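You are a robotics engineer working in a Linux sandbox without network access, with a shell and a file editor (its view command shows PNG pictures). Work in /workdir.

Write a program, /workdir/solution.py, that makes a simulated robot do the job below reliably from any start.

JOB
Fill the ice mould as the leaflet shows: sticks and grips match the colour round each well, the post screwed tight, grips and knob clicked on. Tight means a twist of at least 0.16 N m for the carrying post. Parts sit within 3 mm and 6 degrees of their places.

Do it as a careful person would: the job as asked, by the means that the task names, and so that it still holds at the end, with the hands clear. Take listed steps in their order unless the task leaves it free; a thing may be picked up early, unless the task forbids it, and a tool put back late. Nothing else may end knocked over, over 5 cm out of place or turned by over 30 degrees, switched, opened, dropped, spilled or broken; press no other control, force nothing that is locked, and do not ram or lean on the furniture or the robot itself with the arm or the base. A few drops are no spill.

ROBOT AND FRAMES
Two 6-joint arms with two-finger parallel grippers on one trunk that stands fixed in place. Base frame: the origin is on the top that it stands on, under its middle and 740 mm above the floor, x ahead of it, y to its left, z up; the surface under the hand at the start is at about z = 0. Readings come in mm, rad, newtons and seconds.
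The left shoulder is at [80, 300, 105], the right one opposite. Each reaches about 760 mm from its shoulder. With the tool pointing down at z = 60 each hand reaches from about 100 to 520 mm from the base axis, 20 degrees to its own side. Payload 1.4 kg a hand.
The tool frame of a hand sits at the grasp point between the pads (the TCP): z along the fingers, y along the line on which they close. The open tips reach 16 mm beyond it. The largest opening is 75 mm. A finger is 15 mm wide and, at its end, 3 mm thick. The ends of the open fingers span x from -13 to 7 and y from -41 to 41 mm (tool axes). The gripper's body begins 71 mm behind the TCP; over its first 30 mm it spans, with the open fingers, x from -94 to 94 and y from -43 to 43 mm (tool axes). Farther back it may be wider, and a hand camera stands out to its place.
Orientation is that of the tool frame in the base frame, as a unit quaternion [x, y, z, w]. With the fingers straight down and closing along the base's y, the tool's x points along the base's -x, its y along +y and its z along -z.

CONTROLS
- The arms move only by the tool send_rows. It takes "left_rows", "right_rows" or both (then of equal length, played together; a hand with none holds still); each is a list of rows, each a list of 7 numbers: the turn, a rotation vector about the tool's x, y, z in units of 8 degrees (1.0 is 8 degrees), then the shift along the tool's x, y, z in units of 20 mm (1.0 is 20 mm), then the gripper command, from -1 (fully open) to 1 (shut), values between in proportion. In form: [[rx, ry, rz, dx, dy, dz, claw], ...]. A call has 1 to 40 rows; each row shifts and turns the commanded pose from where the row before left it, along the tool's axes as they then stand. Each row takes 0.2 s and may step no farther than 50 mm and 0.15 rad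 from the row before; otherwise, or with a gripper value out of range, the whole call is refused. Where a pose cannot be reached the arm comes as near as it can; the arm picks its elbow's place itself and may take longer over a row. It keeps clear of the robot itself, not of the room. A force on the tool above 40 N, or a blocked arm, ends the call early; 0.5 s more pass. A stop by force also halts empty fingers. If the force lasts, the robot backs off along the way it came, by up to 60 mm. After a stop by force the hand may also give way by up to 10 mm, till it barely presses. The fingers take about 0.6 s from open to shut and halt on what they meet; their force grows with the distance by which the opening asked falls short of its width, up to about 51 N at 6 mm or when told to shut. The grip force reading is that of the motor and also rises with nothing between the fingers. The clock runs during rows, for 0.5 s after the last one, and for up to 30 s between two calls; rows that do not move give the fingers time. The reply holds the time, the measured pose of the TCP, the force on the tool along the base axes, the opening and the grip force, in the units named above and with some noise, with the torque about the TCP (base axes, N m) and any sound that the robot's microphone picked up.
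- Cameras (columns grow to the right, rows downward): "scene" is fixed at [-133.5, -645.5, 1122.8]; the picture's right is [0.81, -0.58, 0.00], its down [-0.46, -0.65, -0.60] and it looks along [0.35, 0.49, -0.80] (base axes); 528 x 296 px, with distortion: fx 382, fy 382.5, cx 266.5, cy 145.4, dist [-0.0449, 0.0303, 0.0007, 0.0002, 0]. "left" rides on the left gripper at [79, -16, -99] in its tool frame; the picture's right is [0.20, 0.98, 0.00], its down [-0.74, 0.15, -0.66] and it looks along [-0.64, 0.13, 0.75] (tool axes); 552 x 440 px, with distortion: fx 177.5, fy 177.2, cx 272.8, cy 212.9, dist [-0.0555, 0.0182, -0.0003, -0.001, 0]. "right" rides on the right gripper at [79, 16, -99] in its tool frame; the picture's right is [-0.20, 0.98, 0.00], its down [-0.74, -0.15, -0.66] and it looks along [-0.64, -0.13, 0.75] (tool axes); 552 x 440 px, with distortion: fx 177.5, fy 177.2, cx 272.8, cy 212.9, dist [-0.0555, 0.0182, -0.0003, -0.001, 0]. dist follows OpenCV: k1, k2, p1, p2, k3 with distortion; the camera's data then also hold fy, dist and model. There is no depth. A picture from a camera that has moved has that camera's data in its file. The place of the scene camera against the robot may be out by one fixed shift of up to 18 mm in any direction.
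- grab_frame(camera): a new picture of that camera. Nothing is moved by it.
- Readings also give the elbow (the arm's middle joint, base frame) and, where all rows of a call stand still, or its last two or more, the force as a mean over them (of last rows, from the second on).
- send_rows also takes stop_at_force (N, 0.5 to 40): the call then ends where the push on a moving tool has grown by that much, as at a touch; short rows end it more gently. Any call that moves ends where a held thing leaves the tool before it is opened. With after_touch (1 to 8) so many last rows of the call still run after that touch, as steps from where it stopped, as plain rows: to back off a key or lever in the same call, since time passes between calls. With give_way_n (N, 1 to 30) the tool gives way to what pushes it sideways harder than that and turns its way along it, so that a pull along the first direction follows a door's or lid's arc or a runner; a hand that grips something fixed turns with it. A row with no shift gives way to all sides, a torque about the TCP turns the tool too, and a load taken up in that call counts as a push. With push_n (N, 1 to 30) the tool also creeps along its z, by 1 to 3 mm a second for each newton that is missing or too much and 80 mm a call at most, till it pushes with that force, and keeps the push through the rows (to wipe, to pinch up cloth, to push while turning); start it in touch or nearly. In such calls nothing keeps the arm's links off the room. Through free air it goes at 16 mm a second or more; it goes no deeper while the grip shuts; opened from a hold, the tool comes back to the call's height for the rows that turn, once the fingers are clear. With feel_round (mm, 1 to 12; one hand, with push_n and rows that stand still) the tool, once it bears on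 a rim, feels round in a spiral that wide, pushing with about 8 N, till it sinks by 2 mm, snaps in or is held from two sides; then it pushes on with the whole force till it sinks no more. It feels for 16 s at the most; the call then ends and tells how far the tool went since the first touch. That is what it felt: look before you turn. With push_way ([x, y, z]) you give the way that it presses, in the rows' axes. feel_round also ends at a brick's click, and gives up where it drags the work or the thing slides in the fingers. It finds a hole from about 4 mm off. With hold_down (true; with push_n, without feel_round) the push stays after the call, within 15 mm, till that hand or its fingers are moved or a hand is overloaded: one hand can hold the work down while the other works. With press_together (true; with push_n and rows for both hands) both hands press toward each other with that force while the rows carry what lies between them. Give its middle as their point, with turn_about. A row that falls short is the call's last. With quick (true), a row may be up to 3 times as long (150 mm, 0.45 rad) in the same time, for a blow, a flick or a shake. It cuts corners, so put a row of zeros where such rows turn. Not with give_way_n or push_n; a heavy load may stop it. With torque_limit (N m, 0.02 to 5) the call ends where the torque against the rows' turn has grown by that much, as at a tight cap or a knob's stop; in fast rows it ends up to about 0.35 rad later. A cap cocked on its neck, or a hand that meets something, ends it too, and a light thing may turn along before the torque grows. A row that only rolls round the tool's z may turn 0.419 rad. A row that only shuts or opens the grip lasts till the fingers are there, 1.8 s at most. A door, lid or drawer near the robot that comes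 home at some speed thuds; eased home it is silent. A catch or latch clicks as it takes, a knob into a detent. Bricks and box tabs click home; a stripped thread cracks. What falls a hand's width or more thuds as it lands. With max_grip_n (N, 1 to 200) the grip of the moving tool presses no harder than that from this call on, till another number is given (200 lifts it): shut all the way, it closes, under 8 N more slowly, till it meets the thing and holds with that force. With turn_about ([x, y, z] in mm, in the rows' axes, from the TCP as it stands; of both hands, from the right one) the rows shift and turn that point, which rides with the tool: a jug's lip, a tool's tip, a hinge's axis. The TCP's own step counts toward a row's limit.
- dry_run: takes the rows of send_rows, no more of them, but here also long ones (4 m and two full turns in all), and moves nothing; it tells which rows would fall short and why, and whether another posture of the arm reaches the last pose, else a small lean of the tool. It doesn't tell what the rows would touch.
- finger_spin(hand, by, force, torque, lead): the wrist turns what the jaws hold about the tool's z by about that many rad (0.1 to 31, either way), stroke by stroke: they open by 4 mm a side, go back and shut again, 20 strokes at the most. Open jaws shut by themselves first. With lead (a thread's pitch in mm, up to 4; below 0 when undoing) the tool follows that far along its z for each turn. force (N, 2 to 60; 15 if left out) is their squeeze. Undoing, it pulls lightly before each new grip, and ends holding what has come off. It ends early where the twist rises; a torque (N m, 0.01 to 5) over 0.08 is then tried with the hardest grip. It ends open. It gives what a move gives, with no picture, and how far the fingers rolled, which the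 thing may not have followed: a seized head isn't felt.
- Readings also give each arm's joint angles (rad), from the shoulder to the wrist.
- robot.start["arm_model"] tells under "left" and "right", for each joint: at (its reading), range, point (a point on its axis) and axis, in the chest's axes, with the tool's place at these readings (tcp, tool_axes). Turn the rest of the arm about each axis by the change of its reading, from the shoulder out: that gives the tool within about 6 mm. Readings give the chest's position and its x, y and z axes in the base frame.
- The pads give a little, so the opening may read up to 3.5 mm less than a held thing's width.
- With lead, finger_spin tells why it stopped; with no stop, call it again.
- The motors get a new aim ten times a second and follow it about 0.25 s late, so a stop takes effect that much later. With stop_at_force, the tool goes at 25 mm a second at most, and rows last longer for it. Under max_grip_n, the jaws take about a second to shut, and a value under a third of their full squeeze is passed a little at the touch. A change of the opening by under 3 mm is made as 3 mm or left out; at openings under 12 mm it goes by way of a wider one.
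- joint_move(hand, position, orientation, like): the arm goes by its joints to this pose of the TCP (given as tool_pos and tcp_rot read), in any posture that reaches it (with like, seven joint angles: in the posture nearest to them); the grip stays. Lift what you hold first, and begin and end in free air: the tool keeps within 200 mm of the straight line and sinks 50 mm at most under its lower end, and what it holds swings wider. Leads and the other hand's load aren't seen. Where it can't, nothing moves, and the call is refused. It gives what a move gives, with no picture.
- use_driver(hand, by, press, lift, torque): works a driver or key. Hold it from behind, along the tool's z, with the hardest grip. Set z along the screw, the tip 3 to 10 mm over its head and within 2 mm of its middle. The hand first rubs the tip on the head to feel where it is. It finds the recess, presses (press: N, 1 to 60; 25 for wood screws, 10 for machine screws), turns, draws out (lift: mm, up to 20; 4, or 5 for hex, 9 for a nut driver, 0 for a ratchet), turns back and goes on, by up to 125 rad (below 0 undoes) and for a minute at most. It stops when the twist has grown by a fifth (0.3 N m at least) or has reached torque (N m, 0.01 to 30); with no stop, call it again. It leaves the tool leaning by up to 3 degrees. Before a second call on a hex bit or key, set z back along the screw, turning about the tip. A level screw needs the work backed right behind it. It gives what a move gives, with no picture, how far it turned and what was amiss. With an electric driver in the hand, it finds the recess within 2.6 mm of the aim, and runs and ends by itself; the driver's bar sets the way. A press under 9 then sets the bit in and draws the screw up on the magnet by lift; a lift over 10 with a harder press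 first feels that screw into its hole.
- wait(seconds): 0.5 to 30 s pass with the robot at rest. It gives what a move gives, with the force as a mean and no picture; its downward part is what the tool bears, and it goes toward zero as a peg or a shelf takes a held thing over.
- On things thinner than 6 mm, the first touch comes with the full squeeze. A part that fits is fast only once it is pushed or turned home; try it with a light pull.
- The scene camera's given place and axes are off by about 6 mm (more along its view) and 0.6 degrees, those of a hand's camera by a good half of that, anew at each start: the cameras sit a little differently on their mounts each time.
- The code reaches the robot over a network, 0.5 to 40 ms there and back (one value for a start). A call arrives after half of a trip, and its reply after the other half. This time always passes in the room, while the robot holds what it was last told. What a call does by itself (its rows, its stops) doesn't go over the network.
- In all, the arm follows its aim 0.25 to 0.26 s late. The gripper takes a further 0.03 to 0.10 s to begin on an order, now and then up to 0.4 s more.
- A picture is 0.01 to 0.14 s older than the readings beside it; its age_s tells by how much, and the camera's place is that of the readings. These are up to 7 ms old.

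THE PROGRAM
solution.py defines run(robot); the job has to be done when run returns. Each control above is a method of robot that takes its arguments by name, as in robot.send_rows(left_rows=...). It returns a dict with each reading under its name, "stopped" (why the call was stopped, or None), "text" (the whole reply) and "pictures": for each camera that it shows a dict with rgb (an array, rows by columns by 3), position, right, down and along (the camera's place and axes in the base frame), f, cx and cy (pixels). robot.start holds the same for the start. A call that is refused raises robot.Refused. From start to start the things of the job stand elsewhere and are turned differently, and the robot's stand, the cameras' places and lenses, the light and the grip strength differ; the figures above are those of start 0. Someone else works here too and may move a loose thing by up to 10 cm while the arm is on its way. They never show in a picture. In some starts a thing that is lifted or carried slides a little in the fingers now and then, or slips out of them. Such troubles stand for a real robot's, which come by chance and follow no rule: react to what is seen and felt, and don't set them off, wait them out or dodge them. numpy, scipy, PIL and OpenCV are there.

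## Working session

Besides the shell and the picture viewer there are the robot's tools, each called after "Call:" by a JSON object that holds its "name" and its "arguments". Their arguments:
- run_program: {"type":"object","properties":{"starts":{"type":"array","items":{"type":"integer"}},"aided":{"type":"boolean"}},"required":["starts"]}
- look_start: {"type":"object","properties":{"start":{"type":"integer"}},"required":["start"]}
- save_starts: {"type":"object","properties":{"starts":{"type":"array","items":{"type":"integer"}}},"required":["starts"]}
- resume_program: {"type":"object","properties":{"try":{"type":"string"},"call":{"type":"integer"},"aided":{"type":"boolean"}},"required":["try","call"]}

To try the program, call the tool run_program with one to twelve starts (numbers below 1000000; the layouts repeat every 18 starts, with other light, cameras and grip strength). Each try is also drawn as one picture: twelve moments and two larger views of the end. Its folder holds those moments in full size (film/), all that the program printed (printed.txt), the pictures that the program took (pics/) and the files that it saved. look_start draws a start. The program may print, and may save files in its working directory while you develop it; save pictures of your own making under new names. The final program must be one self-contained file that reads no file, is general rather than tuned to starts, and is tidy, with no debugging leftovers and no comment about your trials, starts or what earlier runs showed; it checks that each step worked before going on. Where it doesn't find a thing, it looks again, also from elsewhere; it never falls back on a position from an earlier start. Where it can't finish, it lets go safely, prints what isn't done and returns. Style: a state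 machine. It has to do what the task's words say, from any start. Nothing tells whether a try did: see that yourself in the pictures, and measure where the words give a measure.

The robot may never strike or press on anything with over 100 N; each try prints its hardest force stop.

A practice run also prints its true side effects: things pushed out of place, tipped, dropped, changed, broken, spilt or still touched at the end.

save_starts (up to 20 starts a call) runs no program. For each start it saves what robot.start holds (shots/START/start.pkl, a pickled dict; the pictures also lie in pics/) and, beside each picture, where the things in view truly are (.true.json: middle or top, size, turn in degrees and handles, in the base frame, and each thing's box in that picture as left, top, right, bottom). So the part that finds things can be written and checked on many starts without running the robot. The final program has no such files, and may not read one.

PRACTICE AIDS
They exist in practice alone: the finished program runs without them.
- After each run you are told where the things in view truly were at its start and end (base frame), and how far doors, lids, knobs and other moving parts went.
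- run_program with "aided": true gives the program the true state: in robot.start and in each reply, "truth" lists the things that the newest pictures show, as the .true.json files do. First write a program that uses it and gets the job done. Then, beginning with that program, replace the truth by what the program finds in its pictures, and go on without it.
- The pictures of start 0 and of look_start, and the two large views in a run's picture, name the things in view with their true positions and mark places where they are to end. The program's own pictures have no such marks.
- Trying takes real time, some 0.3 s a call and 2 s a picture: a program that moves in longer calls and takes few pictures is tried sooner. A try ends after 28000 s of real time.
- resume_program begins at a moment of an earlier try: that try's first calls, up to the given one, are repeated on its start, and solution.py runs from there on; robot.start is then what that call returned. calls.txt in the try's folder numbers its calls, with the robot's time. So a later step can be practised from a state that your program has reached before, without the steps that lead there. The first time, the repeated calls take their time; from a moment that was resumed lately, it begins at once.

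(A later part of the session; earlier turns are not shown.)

View /workdir/runs/022_start45/film.png

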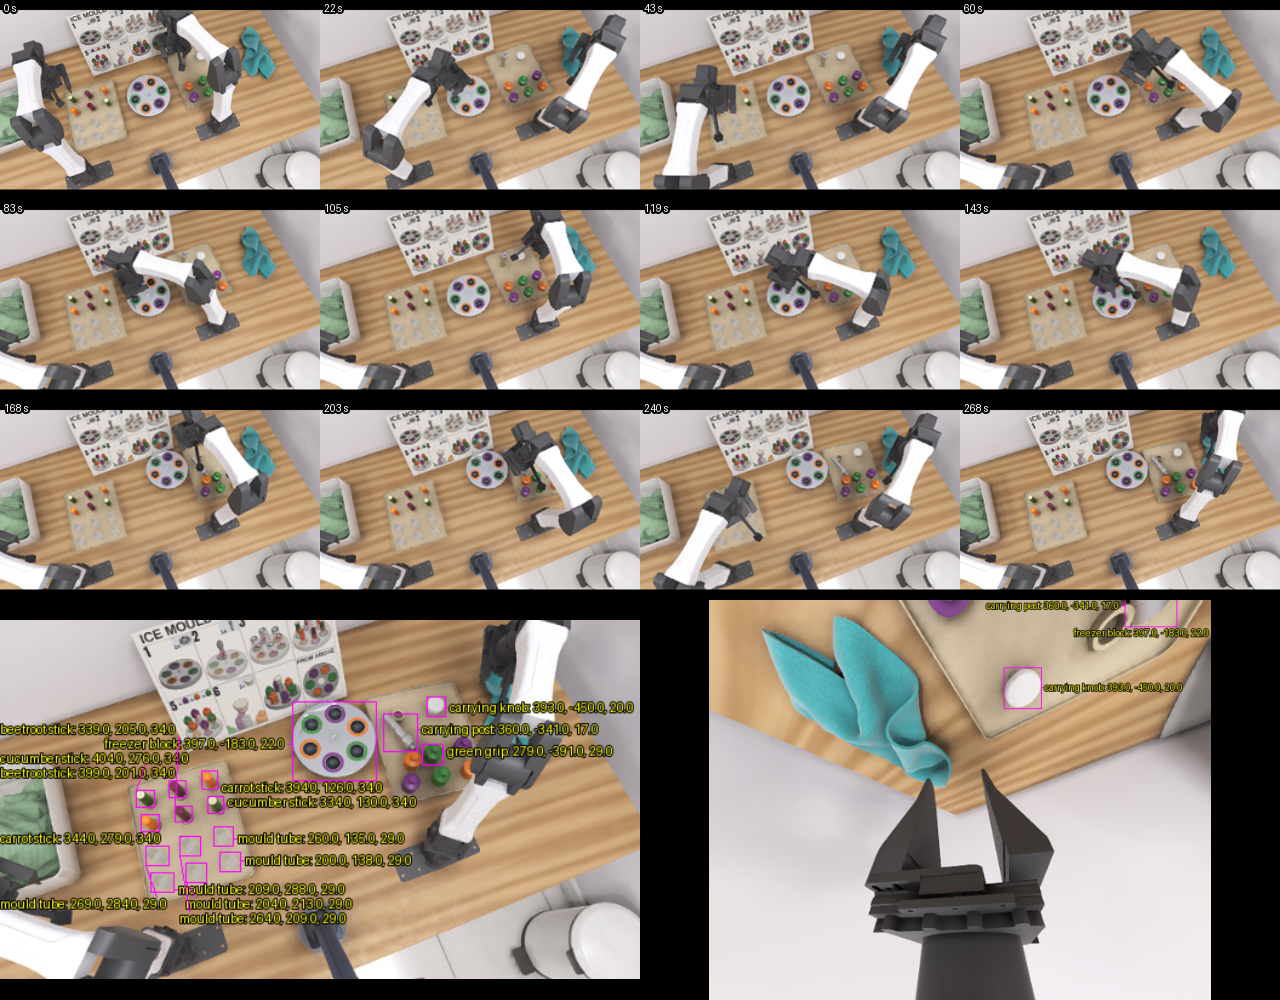

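```bash
cd /workdir && wc -l src/*.py && cat src/t_task.py
```

```text
  151 src/a_geom.py
  171 src/b_vision.py
  292 src/c_parts.py
   70 src/d_hand.py
  252 src/e_arm.py
  189 src/f_plan.py
  175 src/g_table.py
  444 src/t_task.py
  121 src/z_dev.py
 1865 total
# ---------------------------------------------------------------- the job

SIGHTINGS = 8             # pictures of the block that calibrate an arm
CLUTCH_GRIP = 12          # N: slips on the post before its thread can come to harm
TIGHT_TWIST = 0.25        # N m beyond the joints' friction; 0.16 are asked for
CLICK_FORCES = (15, 21, 27, 33)
NUDGES = [np.zeros(3), np.zeros(3), *(1.5 * level(np.arange(4) * np.pi / 2))]
MOST_TROUBLES = 25


class State(Enum):
    START = auto()
    CHOOSE = auto()
    CALIBRATE = auto()
    LINK = auto()
    LOCATE = auto()
    SURVEY = auto()
    PICK = auto()
    CARRY = auto()
    ALIGN = auto()
    LOWER = auto()
    CLICK = auto()
    RELEASE = auto()
    CHECK = auto()
    SET_DOWN = auto()
    SCREW = auto()
    RECOVER = auto()
    FINISH = auto()


class Job:
    """The state machine: each state is a method that gives the next state."""

    def __init__(self, robot):
        self.robot, self.table, self.random = robot, Table(), np.random.default_rng(0)
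        self.arms = {side: Arm(robot, side) for side in SIDE}
        self.arm, self.blocks, self.linked, self.tight = self.arms["left"], {}, False, False
        self.move, self.heading, self.frame, self.attempts, self.regrip = NO_MOVE, 0.0, None, 0, False
        self.block_lost, self.lost_at, self.searches = False, None, 0
        self.troubles, self.unclicked = 0, []

    def run(self, state=State.START):
        while state:
            try:
                state = getattr(self, state.name.lower())()
            except (Trouble, self.robot.Refused) as trouble:
                print("%s: %s" % (state.name, trouble))
                self.troubles += 1
                state = State.RECOVER if self.troubles < MOST_TROUBLES else State.FINISH

    # ---- helpers

    def travel(self, goal):
        """Moves the working arm round all obstacles to a pose or to joint positions."""
        arm = self.arm
        arm.resync()
        goal = arm.line(goal, goal)[-1] if isinstance(goal, Pose) else goal
        arm.follow(arm.paced(route(arm, goal, self.table.obstacles(arm), self.random)))

    def use(self, side):
        """Parks the working arm if the other one is to work."""
        if side != self.arm.side:
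            self.travel(PARKED[self.arm.side])
            self.arm = self.arms[side]
        return self.arm

    def look_round(self, foci, spread, earlier):
        self.travel(viewpoint(self.arm, foci, spread, earlier, self.table.obstacles(self.arm), self.random))
        return self.arm.look()

    def sight_load(self, view, settle=False):
        arm = self.arm
        if not arm.holds():
            raise Trouble("the %s has left the fingers" % arm.load)
        arm.load = fit_load(view, arm.pose(), arm.load, self.table.solids(), settle)

    def sight(self, load_too=True):
        """Finds the block, and the held part, in a new picture."""
        arm, table = self.arm, self.table
        view, solids = arm.look(), table.solids()
        if arm.load:
            if load_too:
                self.sight_load(view)
            solids.append(arm.load.moved(arm.pose()))
        self.frame = fit_rings(view, table.block, solids, 3.0, 0.008)
        if self.frame is None:
            self.block_lost = True
            raise Trouble("the block isn't where it was")
        table.block = Block.at(self.frame)
        return view

    def aim(self, height):
        """The tool pose that holds the load at this height over its site."""
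        foot = self.frame(in_block(self.move.site, height) + NUDGES[self.attempts % len(NUDGES)])
        return upright(self.arm.load, foot, self.heading)

    def load_offset(self):
        """Where the load's foot is against its site, at the height of the block's top."""
        return self.frame.inverse()(self.arm.pose()(self.arm.load.foot)) - in_block(self.move.site, 0)

    def try_again(self, why):
        """Lifts the load for another attempt; after several it is put down and taken anew."""
        load, self.attempts = self.arm.load, self.attempts + 1
        self.arm.rise(HANDLING[load.kind].entry + 14 - self.load_offset()[2])
        if self.attempts % len(NUDGES) == 0:
            self.regrip = load.kind != "post"
            raise Trouble("the %s %s" % (load, why))
        return State.ALIGN

    def swing(self, load, foot, heading, free=True):
        """Turns the hand about the upright through a point, to a heading."""
        headings = np.linspace(self.heading, heading, int(abs(heading - self.heading) / 0.13) + 2)[1:]
        path = [self.arm.joints(upright(load, foot, heading)) for heading in headings]
        if min(map(joint_room, path)) < 0:
            raise Trouble("the %s arm can't turn so far" % self.arm.side)
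        self.arm.follow(path, free)
        self.heading = heading

    # ---- states

    def start(self):
        for side, arm in self.arms.items():
            arm.move(Pose(arm.pose().p + 40 * UP, attitude(0.0, 0.25)), Pose([340, 310 * SIDE[side], 200], attitude(0.0, 0.43)),
                     *([PARKED[side]] if arm is not self.arm else []), free=False)
        return State.CHOOSE

    def choose(self):
        table = self.table
        if self.block_lost:
            return State.LOCATE
        if self.arm.load:
            return State.SET_DOWN if self.regrip else State.CARRY
        for side in SIDE:
            if side not in self.blocks:
                self.use(side)
                return State.CALIBRATE
            if len(self.blocks) == 2 and not self.linked:
                return State.LINK
            if any(TRAY_SIDE[kind] == side for kind, _ in table.missing()) and (self.linked or self.searches < 2):
                return State.SURVEY
        if POST in table.filled and not self.tight:
            return State.SCREW
        if not table.next_sites():
            return State.FINISH
        self.move, self.attempts, self.regrip = next_move(table, self.arms, (0.38, 0.24, 0.52)[self.troubles % 3]), 0, False
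        self.use(self.move.side)
        return State.PICK

    def calibrate(self):
        """Looks at the block from many poses, which shows how the arm and its camera truly stand."""
        arm, table, s = self.arm, self.table, SIDE[self.arm.side]
        self.travel(Pose([290, 150 * s - 50, 190], attitude(-0.8 * s, 0.35)))
        views, sightings, tour = [arm.first_view], [], []
        for _ in range(3 * SIGHTINGS):
            view = arm.look()
            views.append(view)
            frame = fit_rings(view, table.block, [], 10, 0.04, (10, 7, 4, 2.5, 2)) if sightings else None
            if frame is None:
                frame, sightings, tour = table.find_block(view), [], []
            if frame is None:
                self.travel(viewpoint(arm, [[330, -30, 0]], 150, views[1:], table.obstacles(arm), self.random))
                continue
            table.votes += ring_colours(view, frame, [])
            sightings.append((view, frame.inverse() @ view.pose))
            fingers = fit_fingers(views, arm.given_mount)
            table.block, misfit = arm.calibrate(sightings, fingers)
            while misfit > 1.5 and len(sightings) > 2:   # the block has been moved since the first of them
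                del sightings[0]
                table.block, misfit = arm.calibrate(sightings, fingers)
            if len(sightings) == SIGHTINGS:
                self.blocks[arm.side] = table.block
                return State.CHOOSE
            tour = tour or calibration_poses(arm, table.block, [view.q for view, _ in sightings], SIGHTINGS - len(sightings),
                                             table.obstacles(arm), self.random)
            self.travel(tour.pop(0))
        raise Trouble("the block can't be found")

    def link(self):
        """Shifts the right arm's frame onto the left one's, so that both see the block in one place."""
        left, right = self.blocks["left"], self.blocks["right"]
        if norm(left.centre - right.centre) > 30:
            self.use("left")
            self.locate()
            left = self.table.block
        self.arms["right"].base = left.frame() @ right.frame().inverse() @ self.arms["right"].base
        self.table.block, self.linked = left, True
        return State.CHOOSE

    def locate(self):
        """Finds the block after it has been moved."""
        table, views = self.table, []
        for count in range(5):
            views.append(self.look_round([table.block.centre], 70 + 20 * count, views))
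            frame = table.find_block(views[-1])
            if frame is not None:
                table.block, self.block_lost = Block.at(frame), False
                return State.CHOOSE
        raise Trouble("the block can't be found")

    def survey(self):
        """Looks for the missing parts: where one was lost, else on their tray's side and then on the other side."""
        table, views = self.table, []
        side = min(TRAY_SIDE[kind] for kind, _ in table.missing())
        kinds = [kind for kind in TRAY_SIDE if TRAY_SIDE[kind] == side]
        if self.lost_at is not None:
            side, foci, spread = self.arm.side, [self.lost_at], 80
        else:
            side = OTHER[side] if self.linked and self.searches % 3 == 2 else side
            foci, spread = [table.block.centre + [-10, 260 * SIDE[side], 0]], 120
        self.lost_at, self.searches = None, self.searches + 1
        self.use(side)
        for count in range(5):
            views.append(self.look_round(foci, spread, views))
            table.review(views[-1], table.loose)
            if count:
                table.search(views, kinds)
                if not any(kind in kinds for kind, _ in table.missing()):
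                    self.searches = 0
                    return State.CHOOSE
                found = [part.foot for part in table.loose if part.kind in kinds]
                foci, spread = (found, 60) if found and count < 3 and spread != 80 else (foci, 1.3 * spread)
        raise Trouble("not found: " + ", ".join(str(Part(kind, colour, UP)) for kind, colour in table.missing() if kind in kinds))

    def pick(self):
        arm, table, part, grasp = self.arm, self.table, self.move.part, self.move.grasp
        arm.opening = HANDLING[part.kind].opening
        self.travel(grasp.shifted(HOVER * UP))
        view = arm.look()
        fit = table.seek(view, part)
        gone = table.review(view, [other for other in table.loose if 0 < norm(other.foot - part.foot) < 150])
        if fit.agreed < 0.45:
            table.loose.remove(part)
            gone.append(part)
        if gone:
            self.lost_at = gone[-1].foot
            raise Trouble("the %s isn't where it was" % gone[-1])
        if norm(fit.part.foot - part.foot) > 9:
            part.foot = fit.part.foot
            raise Trouble("the %s stands a little aside" % part)
        for _ in range(3):
            grasp, part.foot = grasp.shifted(fit.part.foot - part.foot), fit.part.foot
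            arm.move(grasp.shifted(18 * UP), grasp)
            if abs(grasp.inverse()(arm.pose()(PAD))[1]) > 4.5:
                raise Trouble("the fingers don't get round the %s" % part)
            close = table.refit(arm.look(), part, 2.0, (5, 3, 2))
            fit = close if close.agreed > 0.45 else fit
            if norm((arm.pose()(PAD) - grasp(PAD) - (fit.part.foot - part.foot)) * [0.8, 0.8, 1]) < 3.2:
                break
        table.take(part)
        arm.jaws(0)
        height, load = HANDLING[part.kind].grasp, fit.part.moved(arm.pose().inverse())
        if abs(arm.gap - load.width(height)) > 5:
            self.lost_at = part.foot
            raise Trouble("the fingers missed the %s" % part)
        load.foot[1] -= (load.foot + height * load.axis)[1]   # the jaws centre it
        arm.load, arm.sounds = load, ""
        arm.rise(HOVER)
        self.sight_load(arm.look(), settle=True)
        return State.CARRY

    def carry(self):
        arm, table, site = self.arm, self.table, self.move.site
        _, self.heading = placing_stance(table, arm, arm.load, site, self.move.spot)
        if site is None or self.heading is None:
            return State.SET_DOWN
        self.travel(upright(arm.load, table.block.frame()(in_block(site, HANDLING[site.kind].entry + 20)), self.heading))
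        return State.ALIGN

    def align(self):
        """Brings the load's foot just over its site, by eye."""
        arm = self.arm
        for count in range(7):
            before = arm.load
            self.sight()
            if norm(arm.load.foot - before.foot) > 4:   # it has slid, so the hand may need another heading
                return State.CARRY
            goal = self.aim(HANDLING[arm.load.kind].entry + 6)
            if count and norm((arm.pose()(arm.load.foot) - goal(arm.load.foot))[:2]) < 1.2 + 0.09 * count ** 2:
                return State.LOWER
            arm.arrive(goal, arm.load.foot)
        raise Trouble("the %s can't be brought over its place" % arm.load)

    def lower(self):
        """Lowers the load gently past the rim that it has to clear, and on; where it catches it is rocked."""
        arm, kind = self.arm, self.arm.load.kind
        for step, (height, limit) in enumerate(HANDLING[kind].steps):
            pose = self.aim(height)
            arm.move(pose, speed=5 + 4 * step, finish=4, free=False)
            for rocked in (False, True):
                if step == 0:
                    self.sight(load_too=kind not in HIDDEN)
                offset = self.load_offset()
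                if offset[2] < limit and norm(offset[:2]) < 7:
                    break
                if rocked or norm(offset[:2]) > 7:
                    return self.try_again("doesn't go into place")
                arm.rock(pose, pose(arm.load.foot) + (offset[2] - height) * UP, self.heading)
        return State.CLICK if kind in CLICKING else State.RELEASE

    def click(self):
        """Pushes the load home, harder and harder till it is heard to snap."""
        arm, q, pushed = self.arm, self.arm.at(), 0
        with suppress(Trouble):   # a hard push may count as a blocked arm
            for force in CLICK_FORCES:
                arm.press(q, np.linspace(pushed, force, int((force - pushed) / 6) + 2)[1:])
                pushed = force
                if arm.heard_click() or norm(arm.force) > 31:
                    break
        arm.press(q, [pushed / 2, 0])
        if not arm.heard_click():
            if self.attempts < 4:
                return self.try_again("doesn't click")
            self.unclicked.append(self.move.site)
        return State.RELEASE

    def release(self):
        arm, opening = self.arm, HANDLING[self.move.site.kind].opening
        arm.load = None
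        self.table.filled.append(self.move.site)
        arm.jaws(opening)
        if arm.gap < opening - 5:   # the fingers are caught in what is underneath and would take it along
            arm.jaws(0)
            arm.rise(12)
            arm.jaws(opening)
        arm.rise(HOVER + 5)
        return State.CHECK

    def check(self):
        """Makes sure that the part has stayed in its place."""
        table, site = self.table, self.move.site
        view, part = self.sight(), table.seated(site)
        part = part.moved(self.frame)
        others = [other for other in table.solids() if norm((other.foot - part.foot)[:2]) > 5]
        fit = Fit(view, part, standing(1.5, 3.0), others, HIDDEN.get(site.kind, -1))
        if fit.shown > 0.3 and fit.agreed < 0.2:
            table.filled.remove(site)
            self.lost_at = fit.part.foot
            raise Trouble("the %s isn't in its place" % part)
        return State.CHOOSE

    def set_down(self):
        """Stands the load on a free spot of a tray, to be taken again."""
        arm, table, load = self.arm, self.table, self.arm.load
        spots = [self.move.spot] if self.move.site is None else table.free_spots() or [self.move.part.foot]
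        (_, heading), spot = max(((placing_stance(table, arm, load, None, spot), spot) for spot in spots),
                                 key=lambda choice: choice[0][0])
        if heading is None:
            raise Trouble("there is no place to put the %s down" % load)
        pose = upright(load, spot, heading)
        self.travel(pose.shifted(30 * UP))
        self.sight_load(arm.look())
        pose = upright(arm.load, spot, heading)
        arm.move(pose.shifted(8 * UP), speed=12)
        for depth in range(5, 26, 5):
            arm.move(pose.shifted(-depth * UP), speed=6, finish=5, free=False)
            if arm.pose().p[2] - pose.p[2] + depth > 2.5:   # it stands
                break
        table.loose.append(Part(load.kind, load.colour, [*arm.pose()(arm.load.foot)[:2], spot[2]]))
        arm.load = None
        arm.jaws(HANDLING[load.kind].opening)
        arm.rise(HOVER + 5)
        return State.CHOOSE

    def screw(self):
        """Runs the post down stroke by stroke with a grip that slips when it is home, then tightens it."""
        table, opening = self.table, HANDLING["post"].opening
        post = Part("post", None, table.block.centre + 2 * UP)
        sweeps = {side: widest_sweep(arm, post, table.obstacles(arm, site=POST)) for side, arm in self.arms.items()}
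        side = max(sweeps, key=lambda side: sweeps[side][0] * (1.15 if side == self.arm.side else 1))
        sweep, load, headings = sweeps[side]
        if not sweep:
            raise Trouble("no arm can turn the post")
        arm, middle = self.use(side), np.mean(headings)
        arm.opening, self.heading = opening, middle
        self.travel(upright(load, post.foot + (HOVER + 5) * UP, middle))
        self.sight()
        foot = self.frame(2 * UP)
        arm.move(upright(load, foot + 30 * UP, middle), upright(load, foot, middle))
        self.swing(load, foot, middle - 0.2)
        friction, turned = arm.torque[2], 0.0
        while not self.tight:
            if turned > 50:
                raise Trouble("the post doesn't get tight")
            arm.resync()
            self.swing(load, foot, headings[0])
            arm.jaws(0, CLUTCH_GRIP)
            if abs(arm.gap - post.width(HANDLING["post"].grasp)) > 6:
                raise Trouble("the fingers missed the post")
            self.swing(load, foot - 4 * UP, headings[-1], free=False)
            turned, home = turned + sweep, arm.torque[2] - friction > 0.1
            arm.jaws(opening)
            if home or turned > 32:
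                self.tight = self.tighten(load, foot, middle)
        self.swing(load, foot, middle)
        arm.rise(HOVER + 5)
        return State.CHOOSE

    def tighten(self, load, foot, middle):
        """Turns the post on in small steps with the full grip; tells whether the twist has come up."""
        arm = self.arm
        self.swing(load, foot, middle + 0.35)
        self.swing(load, foot, middle + 0.2)
        friction, twist = arm.torque[2], 0.0
        arm.jaws(0)
        while twist < TIGHT_TWIST and self.heading > middle - 0.25:
            self.swing(load, foot - 5 * UP, self.heading - 0.03, free=False)
            twist = arm.torque[2] - friction
        arm.jaws(HANDLING["post"].opening)
        return twist >= TIGHT_TWIST

    def recover(self):
        """Gets the hand free and up after any trouble."""
        arm = self.arm
        if arm.load and not arm.holds():
            self.lost_at, arm.load = arm.pose().p, None
        if not arm.load and arm.opening == 0 and arm.gap > 2:
            arm.jaws(min(arm.gap + 8, FULL_GAP))
        arm.rise(45)
        if arm.load:
            self.sight_load(arm.look())
        else:
            arm.jaws(max(arm.opening, 40))
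        return State.CHOOSE

    def finish(self):
        """Lets go of everything, takes the hands away, and tells what isn't done."""
        for step in (self.let_go, lambda: self.travel(PARKED[self.arm.side])):
            try:
                step()
            except (Trouble, self.robot.Refused) as trouble:
                print("FINISH: %s" % trouble)
        undone = ["the %s isn't on" % self.table.seated(site) for site in SITES if site not in self.table.filled]
        undone += ["the %s wasn't heard to click" % self.table.seated(site) for site in self.unclicked]
        undone += [] if self.tight else ["the post isn't tight"]
        print("Not done: " + "; ".join(undone) if undone else "The mould is filled.")

    def let_go(self):
        self.recover()
        if self.arm.load:
            self.set_down()


def run(robot):
    Job(robot).run()
```

```bash
cd /workdir && cat src/e_arm.py src/g_table.py
```

```text
# ---------------------------------------------------------------- arms

BACKLASH = np.array([0.0034, 0.0012, 0.0005, 0.0006, 0.0028, 0.0014])  # a link trails its motor by this much
RUN_UP = 0.018                                                         # shorter steps stick and slip
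STIFFNESS = np.array([80.0, 80, 80, 10, 10, 10]) * 1000                # N mm for each rad
FULL_GRIP = 200


def lag(side, q, ways):
    """How far each joint trails its command when it runs one way (1, -1) or none: its friction grows with its load."""
    tool, points, axes = chain(side, q)
    outward = np.cross(axes[1], UP)
    reach, overhang = (tool.p - points[1]) @ outward, (tool([-44, 0, -110]) - points[3]) @ outward
    friction = np.array([7.8, 2.5 + 0.0625 * reach, 19.7, 19.7 + 0.066 * abs(overhang), 17.9, 15.7])
    return (ways * friction + [0.6, 1.3 - 0.016 * reach, -2.4, 2 - 0.074 * overhang, 0, 0.9]) / 1000


def as_row(step):
    return [*(np.degrees(rotvec(step.R)) / 8).tolist(), *(step.p / 20).tolist()]


class Arm:
    """One arm. Poses are true ones: the motors' readings corrected by a calibration."""

    def __init__(self, robot, side):
        self.robot, self.side, self.foot = robot, side, np.array([60.0, 300.0 * SIDE[side], 0.0])
        self.offsets, self.backlash, self.play = np.zeros(6), BACKLASH.copy(), np.zeros(6)
        self.base = STILL
        self.trim = np.zeros((3, 6))   # added to the lag, for each way that a joint may run
        self.opening, self.load, self.sounds = FULL_GAP, None, ""
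        self.read(robot.start)
        self.command = forward(side, self.q)
        self.first_view = self.view = View(robot.start["pictures"][side])
        self.mount = self.given_mount = self.command.inverse() @ self.view.pose

    def read(self, reply):
        side = self.side
        q = np.delete(np.array(reply[side + "_joint angles"], float), 2)
        tool = forward(side, q).p
        slopes = jacobian(side, q, tool)[:3]
        self.q = q + slopes.T @ np.linalg.solve(slopes @ slopes.T + 200 ** 2 * np.eye(3), reply[side + "_tool_pos"] - tool)
        self.gap = reply[side + "_finger_gap"]
        self.force, self.torque = np.array(reply[side + "_contact_force"]), np.array(reply[side + "_torque"])
        self.sounds += str(reply.get("heard") or "")

    def at(self):
        """Where the links are, in terms of motor angles without backlash."""
        return self.q - self.backlash * self.play

    def pose(self, q=None):
        return self.base @ forward(self.side, (self.at() if q is None else q) + self.offsets)

    def joints(self, pose):
        q = inverse(self.side, self.base.inverse() @ pose)
        return None if q is None else q - self.offsets

    def bearing(self, point):
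        return np.arctan2(point[1] - self.foot[1], point[0] - self.foot[0])

    def shape(self):
        """Points all over the hand and its load, in the tool's frame."""
        hand = hand_points(self.side, max(self.gap, self.opening))
        return np.vstack([hand, self.load.surface()]) if self.load else hand

    def look(self):
        view = self.view = View(self.robot.grab_frame(camera=self.side)["pictures"][self.side])
        view.q, view.play, view.gap = self.q, self.play, self.gap
        view.pose = self.pose() @ self.mount
        view.free *= hand_mask(view, self.mount)
        return view

    def send(self, commands):
        """Plays joint commands, one a row."""
        poses, q = [self.command], inverse(self.side, self.command)
        for goal in commands:
            goal = np.clip(goal, JOINT_MIN - [0, 0, 0.06, 0, 0, 0], JOINT_MAX - 0.003)
            whole = poses[-1].inverse() @ forward(self.side, goal)
            pieces = int(max(norm(whole.p) / 46, norm(rotvec(whole.R)) / 0.14)) + 1
            poses += [forward(self.side, q + (goal - q) * piece / pieces) for piece in range(1, pieces + 1)]
            q = goal
        for first in range(1, len(poses), 40):
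            self.play_rows(poses[first:first + 40])

    def play_rows(self, poses, **options):
        claw = float(1 - 2 * self.opening / FULL_GAP)
        rows = [[*as_row(before.inverse() @ after), claw] for before, after in zip([self.command, *poses], poses)]
        reply = self.robot.send_rows(**{self.side + "_rows": rows}, **options)
        self.read(reply)
        self.command = poses[-1]
        if reply["stopped"] or "short by" in reply["text"]:
            self.command = forward(self.side, self.q)
            raise Trouble("the %s arm was held up: %s" % (self.side, reply["stopped"] or "out of reach"))

    def allows(self, pose):
        """Whether the robot lets the hand come down to a pose, as it keeps a wide berth of its own body."""
        hand = pose(hand_points(self.side, FULL_GAP))
        foot = min((self.foot, self.foot * [1, -1, 1]), key=lambda foot: norm(foot - pose.p))
        if norm((hand - foot)[:, :2]).min() > 95:
            return True
        outward, rows, before = unit((pose.p - foot) * [1, 1, 0]), [], self.command
        for shift in (70 * outward + 80 * UP, 45 * UP - 8 * outward, -4 * UP - 8 * outward):
            after = forward(self.side, self.joints(pose)).shifted(shift)
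            rows.append([*as_row(before.inverse() @ after), -0.3])
            before = after
        return not re.search(r"fall short: row [\d, ]*[23]", self.robot.dry_run(**{self.side + "_rows": rows})["text"])

    def ways(self, path):
        """Which way each joint has to be urged at each point of a path."""
        path = np.vstack([self.at(), path])
        ways = np.zeros((len(path) - 1, 6), int)
        for j in range(6):
            at, way = path[0, j], 0
            for k in range(1, len(path)):
                ahead = path[k:, j] - at
                far = np.flatnonzero(abs(ahead) > 0.0015)
                if len(far) and ahead[0] * ahead[far[0]] >= 0:
                    way = int(np.sign(ahead[far[0]]))
                if way * ahead[0] > 0:
                    at = path[k, j]
                ways[k - 1, j] = way
        return ways

    def lead(self, q, force):
        """How far the joints' commands have to run ahead for the tool to push upward with a force."""
        return force * jacobian(self.side, q, forward(self.side, q).p)[2] / STIFFNESS

    def follow(self, path, free=True):
        """Moves through joint positions, one a row, leading each joint by its friction and backlash.

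        A move through free air also trims the lead for the next ones."""
        path, start = np.array(path), self.q
        ways = self.ways(path)
        motors = path + self.backlash * np.where(ways == 0, self.play, ways)
        lift = WEIGHTS.get(self.load.kind, 0.0) if self.load else 0.0
        commands = [q + lag(self.side, q, way) + self.trim[way, range(6)] + self.lead(q, lift) for q, way in zip(motors, ways)]
        self.send([*commands, commands[-1]])
        if free and abs(motors[-1] - self.q).max() > 0.08:
            raise Trouble("the %s arm didn't get to its place" % self.side)
        trail, play = np.vstack([start, motors]), self.play.copy()
        for j, way in enumerate(ways[-1]):
            other = np.flatnonzero(ways[:, j] == -way) if way else []
            turn = other[-1] + 1 if len(other) else 0
            run = self.q[j] - trail[turn, j]
            play[j] = np.clip((-way if turn else play[j]) + run / self.backlash[j], -1, 1)
            if free and min(way * run, way * (motors[-1, j] - trail[turn, j])) > 0.012:
                self.trim[way, j] = np.clip(self.trim[way, j] + 0.4 * (motors[-1, j] - self.q[j]), -0.01, 0.01)
        self.play = play

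    def line(self, start, end, step=8.0):
        """Joint positions along a straight line between two poses."""
        count = int(max(norm(end.p - start.p), 280 * norm(rotvec(end.R @ start.R.T))) / step) + 1
        path = [self.joints(start.toward(end, share)) for share in np.arange(1, count + 1) / count]
        if min(map(joint_room, path)) < -0.01:
            raise Trouble("a pose is out of the %s arm's reach" % self.side)
        return path

    def paced(self, corners, speed=36.0, finish=3.0):
        """A joint position for each row along a joint path, easing off at both ends."""
        corners = np.vstack([self.at(), corners])
        tips = np.array([forward(self.side, q).p for q in corners])
        lengths = np.maximum(norm(np.diff(tips, axis=0)), 280 * abs(np.diff(corners, axis=0)).max(1)) + 1e-3
        marks = np.r_[0, np.cumsum(lengths)]
        left, size, stops = marks[-1], finish, []
        while left > 0.3 * size or not stops:
            stops.append(left)
            left -= size
            size = min(speed, size * 1.8, max(0.6 * left, min(speed, 12.0)))
        return np.stack([np.interp(stops[::-1], marks, corners[:, j]) for j in range(6)], 1)

    def move(self, *poses, speed=36.0, finish=3.0, free=True):
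        poses = [self.pose(), *poses]
        self.follow(self.paced([q for a, b in zip(poses, poses[1:]) for q in self.line(a, b)], speed, finish), free)

    def rise(self, height):
        """Goes straight up by this much, or as far as the arm can."""
        pose, path = self.pose(), []
        for lift in np.linspace(0, height, int(height / 6) + 2)[1:]:
            q = self.joints(pose.shifted(lift * UP))
            if joint_room(q) < min(0.03, joint_room(self.at())):
                break
            path.append(q)
        if path:
            self.follow(self.paced(path, finish=10.0), free=False)

    def run_up(self, pose, point):
        """Joint positions a little above a pose, from which every joint has a fair step to make."""
        goal = self.joints(pose)
        steps = np.maximum(abs(self.line(pose, pose.shifted(8 * UP))[-1] - goal), RUN_UP)
        steps = steps * (2 * np.array(list(np.ndindex(*[2] * 6))) - 1)
        astray = sum(norm(steps @ jacobian(self.side, goal, p)[:3].T - 8 * UP) for p in (pose.p, pose(point)))
        return goal + steps[astray.argmin()]

    def arrive(self, pose, point):
        """Comes down to a pose so that a point of the tool is right over its place."""
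        goal, above = self.line(pose, pose)[-1], self.run_up(pose, point)
        self.follow([*self.paced([*self.line(self.pose(), self.pose(above))[:-1], above], finish=12.0), above, goal])

    def rock(self, pose, point, heading):
        """Rocks the hand at a pose about a point, sideways and then back and forth."""
        turns = [angle * level(heading + way) for way in (0, np.pi / 2) for angle in (0.03, 0.06, 0, -0.06, -0.03, 0)]
        self.follow([q for q in (self.joints(pose.turned(turn, point)) for turn in turns) if joint_room(q) > -0.01], free=False)

    def press(self, q, forces):
        """Pushes straight down from joint positions with these forces, one a row."""
        leads = [self.lead(q, -force) for force in forces]
        self.send([q + lead + lag(self.side, q, np.tanh(lead / 0.01)) for lead in [*leads, leads[-1]]])

    def jaws(self, opening, force=FULL_GRIP):
        self.opening = opening
        self.play_rows([self.command], max_grip_n=force)

    def holds(self):
        return self.load is not None and bool(slides(self.load, self.gap))

    def heard_click(self):
        return "snap" in self.sounds or "click" in self.sounds

    def resync(self):
        """The robot's commanded pose drifts from the sum of the rows; a move by the joints sets it anew."""
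        here = forward(self.side, self.q)
        with suppress(self.robot.Refused):
            self.read(self.robot.joint_move(hand=self.side, position=here.p.tolist(), like=np.insert(self.q, 2, 0).tolist(),
                                            orientation=Rotation.from_matrix(here.R).as_quat().tolist()))
            self.command, self.trim = here, np.zeros((3, 6))

    def calibrate(self, sightings, fingers):
        """Fits joint offsets, backlash, the base's tilt and the camera's mount to pictures of the block.

        sightings holds (view, the camera's pose in the block's frame). Gives the block and the worst misfit."""
        mount_error, information = fingers
        mount_root = np.linalg.cholesky(np.linalg.inv(np.linalg.inv(information) + np.diag([0.3] * 3 + [1e-6] * 3))).T
        first = Block.at(self.pose(sightings[0][0].q) @ self.mount @ sightings[0][1].inverse())
        guess = np.r_[np.zeros(6), BACKLASH, 0, -0.008, 0, mount_error, first.centre[:2], first.turn]
        spread = np.r_[1e-4, [0.05] * 5, [0.0008] * 6, 0.01, 0.01, 4]

        def unpack(x):
            self.offsets, self.backlash = x[:6], np.maximum(x[6:12], 3e-4)
            self.base = Pose([0, 0, x[14]], np.eye(3)).turned([x[12], x[13], 0], self.foot)
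            self.mount = remount(self.given_mount, x[15:21])
            return Block(*x[21:])

        def misfit(x):
            frame, errors = unpack(x).frame(), [(x - guess)[:15] / spread, mount_root @ (x - guess)[15:21]]
            for view, camera in sightings:
                seen = self.pose(view.q - x[6:12] * view.play) @ self.mount @ camera.inverse()
                errors += [(seen.p - frame.p) / 0.35, rotvec(seen.R @ frame.R.T) / 0.0013]
            return np.concatenate(errors)

        fit = least_squares(misfit, guess, x_scale=np.r_[spread, [1] * 3, [0.004] * 3, 5, 5, 0.02], loss="soft_l1", f_scale=2.5)
        return unpack(fit.x), 0.35 * norm(fit.fun[21:].reshape(-1, 6)[:, :3]).max()


# ---------------------------------------------------------------- what is where

Site = namedtuple("Site", "kind well")   # the well is None for the block's middle
POST = Site("post", None)
SITES = [POST, *(Site(kind, k) for kind in ("tube", "stick", "grip") for k in range(6)), Site("knob", None)]
TRAY_SIDE = {"post": "right", "tube": "left", "stick": "left", "grip": "right", "knob": "right"}
PARKED = {side: Pose([210, 470 * s, 220], attitude(0.85 * s, 0.3)) for side, s in SIDE.items()}


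def in_block(site, height):
    """A point on a site's axis, in the block's frame."""
    return height * UP + (0 if site.well is None else WELL_CIRCLE * level(site.well * np.pi / 3))


class Table:
    """What is known of the things on the table."""

    def __init__(self):
        self.block, self.votes = None, np.zeros((6, 3))
        self.loose, self.vacated, self.seen, self.filled = [], [], [], []

    def colour(self, site):
        return COLOURS[self.votes[site.well].argmax()] if site.kind in ("stick", "grip") else None

    def seated(self, site):
        """The part that belongs on a site, in the block's frame."""
        return Part(site.kind, self.colour(site), in_block(site, HANDLING[site.kind].seat))

    def solids(self, without=None):
        return [*(part for part in self.loose if part is not without),
                *(self.seated(site).moved(self.block.frame()) for site in self.filled)]

    def next_sites(self):
        """The empty sites of the first step that isn't finished."""
        empty = [site for site in SITES if site not in self.filled]
        return [site for site in empty if site.kind == empty[0].kind]

    def missing(self, load=None):
        """How many parts of each kind and colour are needed but not found."""
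        needed = Counter((site.kind, self.colour(site)) for site in SITES if site not in self.filled)
        return needed - Counter((part.kind, part.colour) for part in [*self.loose, load] if part)

    def obstacles(self, arm, without=None, site=None):
        """All that an arm has to keep clear of; with a site, apart from what lies right under the fingers there."""
        other = -SIDE[arm.side]
        unseen = max([TRAY_TOP + SHAPES[kind][-1][2] for kind, _ in self.missing(arm.load)], default=0)
        cylinders = [[*arm.foot[:2], 60, 115], [*arm.foot[:2], 38, 180], [60, 300 * other, 70, 500], [210, 470 * other, 140, 500],
                     [0, 0, 60, 600], wall(np.zeros(2), np.pi, 600)]   # the robot itself and its camera's pole
        if self.block is None:
            return Obstacles([*cylinders, wall(np.zeros(2), 0.0, unseen)])
        centre = self.block.centre
        spread = np.array([centre + BLOCK_RADIUS * level(heading) for heading in (0.0, np.pi / 2, -np.pi / 2)]
                          + [foot + [15, 0, 0] for foot in self.seen])
        low, high = spread.min(0), spread.max(0)
        cylinders += [wall(high + 25, 0.0, 60), wall(high + 60, 0.0, 600)]
        cylinders += [wall(high + 70, np.pi / 2, 100), wall(low - 70, -np.pi / 2, 100)]
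        cylinders += [wall(centre + 125 * level(heading), heading, unseen) for heading in np.pi / 2 * np.arange(1, 4)]
        cylinders += [[*centre[:2], BLOCK_RADIUS + 1, BLOCK_TOP - (12 if site else 0)], [*centre[:2], 5, BLOCK_TOP + 15]]
        for part in self.solids(without):
            if not site or norm((part.foot - self.block.frame()(in_block(site, 0)))[:2]) > 5:
                cylinders += part.cylinders()
        return Obstacles(cylinders)

    def find_block(self, view):
        """The block's frame from a search of the whole picture, with the wells numbered as before; or None."""
        seated = [self.seated(site) for site in self.filled]
        frame = find_block(view, seated, self.block.turn if self.block else 0.0)
        if frame is None:
            return None
        votes = ring_colours(view, frame, [part.moved(frame) for part in seated])
        steps = max((0, 1, -1), key=lambda k: (np.roll(votes, -k, 0) * self.votes).sum())
        return frame @ Pose(np.zeros(3), rot_z(steps * np.pi / 3))

    def refit(self, view, part, aside=4.0, reaches=(7, 5, 3, 2), start=0.0):
        return Fit(view, part.shifted(start), standing(aside, 1.0), self.solids(part), COLLAR.get(part.kind, -1), reaches)

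    def seek(self, view, part):
        """The part's fit at its known place, or else a good one close by."""
        fit = self.refit(view, part)
        if fit.agreed < 0.5 and fit.shown > 0.4:
            starts = np.vstack([10 * k * level(np.arange(6 * k) * np.pi / (3 * k)) for k in (1, 2)])
            near = max((self.refit(view, part, start=start) for start in starts), key=lambda fit: fit.agreed * (fit.shown > 0.5))
            fit = near if near.shown > 0.5 and near.agreed > 0.68 else fit
        return fit

    def review(self, view, parts):
        """Corrects the places of parts that the picture shows well; forgets those that are gone, and gives them."""
        gone = []
        for part in (part for part in parts if steep(view, part.foot)):
            fit = self.seek(view, part)
            if fit.shown > 0.7 and fit.agreed < 0.3:
                gone.append(part)
            elif fit.shown > 0.7 and fit.agreed > 0.68 and norm(fit.part.foot - part.foot) > 6:
                part.foot = fit.part.foot
        self.loose = [part for part in self.loose if part not in gone]
        return gone

    def search(self, views, kinds):
        for (kind, colour), count in sorted(self.missing().items(), key=lambda item: item[0][1] is None):
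            if kind in kinds:
                found = search_parts(views, kind, colour, count, self.solids(), self.block)
                self.loose += found
                self.seen += [part.foot for part in found]

    def take(self, part):
        self.loose.remove(part)
        if part.kind not in COLLAR:
            self.vacated.append(part.foot)

    def free_spots(self):
        """Flat places on the trays where something has stood."""
        return [spot for spot in self.vacated if all(norm((spot - part.foot)[:2]) > part.radius + 28 for part in self.loose)]


# ---------------------------------------------------------------- choosing the next move

# A part is taken by an arm with the tool at a pose, and brought to a site or else stood on a spot of a tray.
Move = namedtuple("Move", "merit side part grasp site spot", defaults=(None,) * 5)
NO_MOVE = Move(-np.inf)
GOOD_MOVE, FAIR_MOVE = 11.0, 0.0
LEANS = np.arange(-0.32, 0.85, 0.07)


def placing_stance(table, arm, load, site, spot):
    if site is None:
        return best_stance(arm, load, spot, HOVER, table.obstacles(arm))
    handling, clicking = HANDLING[site.kind], site.kind in CLICKING
    lowest = handling.seat - 2 if clicking else handling.steps[-1][0]
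    return best_stance(arm, load, table.block.frame()(in_block(site, lowest)), max(handling.entry + 20 - lowest, HOVER),
                       table.obstacles(arm, site=site), clicking)


def best_move(table, arm, parts, site, spot, liked_lean):
    """The best way for one arm to bring one of the parts to a site or spot; nearer parts are tried first."""
    best, placing = NO_MOVE, {}
    for part in sorted(parts, key=lambda part: norm(part.foot - arm.foot)):
        obstacles = table.obstacles(arm, without=part)
        for lean in sorted(LEANS, key=lambda lean: abs(lean - liked_lean)):
            load, cost = held(part, lean), 8 * abs(lean - liked_lean)
            if best.merit > BEST_STANCE - 2 - cost:
                break
            if lean not in placing:
                placing[lean] = placing_stance(table, arm, load, site, spot)[0]
            if placing[lean] - cost > best.merit:
                merit, heading = best_stance(arm, load, part.foot, HOVER, obstacles)
                if min(merit, placing[lean]) - cost > best.merit:
                    best = Move(min(merit, placing[lean]) - cost, arm.side, part, upright(load, part.foot, heading), site, spot)
        if best.merit >= min(GOOD_MOVE, max(placing.values()) - 3):
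            break
    return best


def next_move(table, arms, liked_lean):
    """Fills the farthest empty site first; where no arm reaches both part and site, one hands it on to the other."""
    sites = table.next_sites()
    near = arms[TRAY_SIDE[sites[0].kind]]
    far = arms[OTHER[near.side]]
    site = max(sites, key=lambda site: norm(table.block.frame()(in_block(site, 0)) - near.foot))
    parts = [part for part in table.loose if (part.kind, part.colour) == (site.kind, table.colour(site))]
    best = best_move(table, near, parts, site, None, liked_lean)
    if best.merit < GOOD_MOVE - 4:
        best = max(best, best_move(table, far, parts, site, None, liked_lean), key=lambda move: move.merit)
    if best.merit >= FAIR_MOVE:
        return best
    for giver, taker in ((near, near), (near, far), (far, near)):
        for spot in sorted(table.free_spots(), key=lambda spot: max(norm(spot - giver.foot), norm(spot - taker.foot)))[:3]:
            if best_move(table, taker, [Part(site.kind, table.colour(site), spot)], site, None, liked_lean).merit > FAIR_MOVE + 2:
                relay = best_move(table, giver, parts, None, spot, liked_lean)
                if relay.merit > FAIR_MOVE:
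                    return relay
    if best.side is None:
        raise Trouble("no arm can bring the %s to its place" % table.seated(site))
    return best
```

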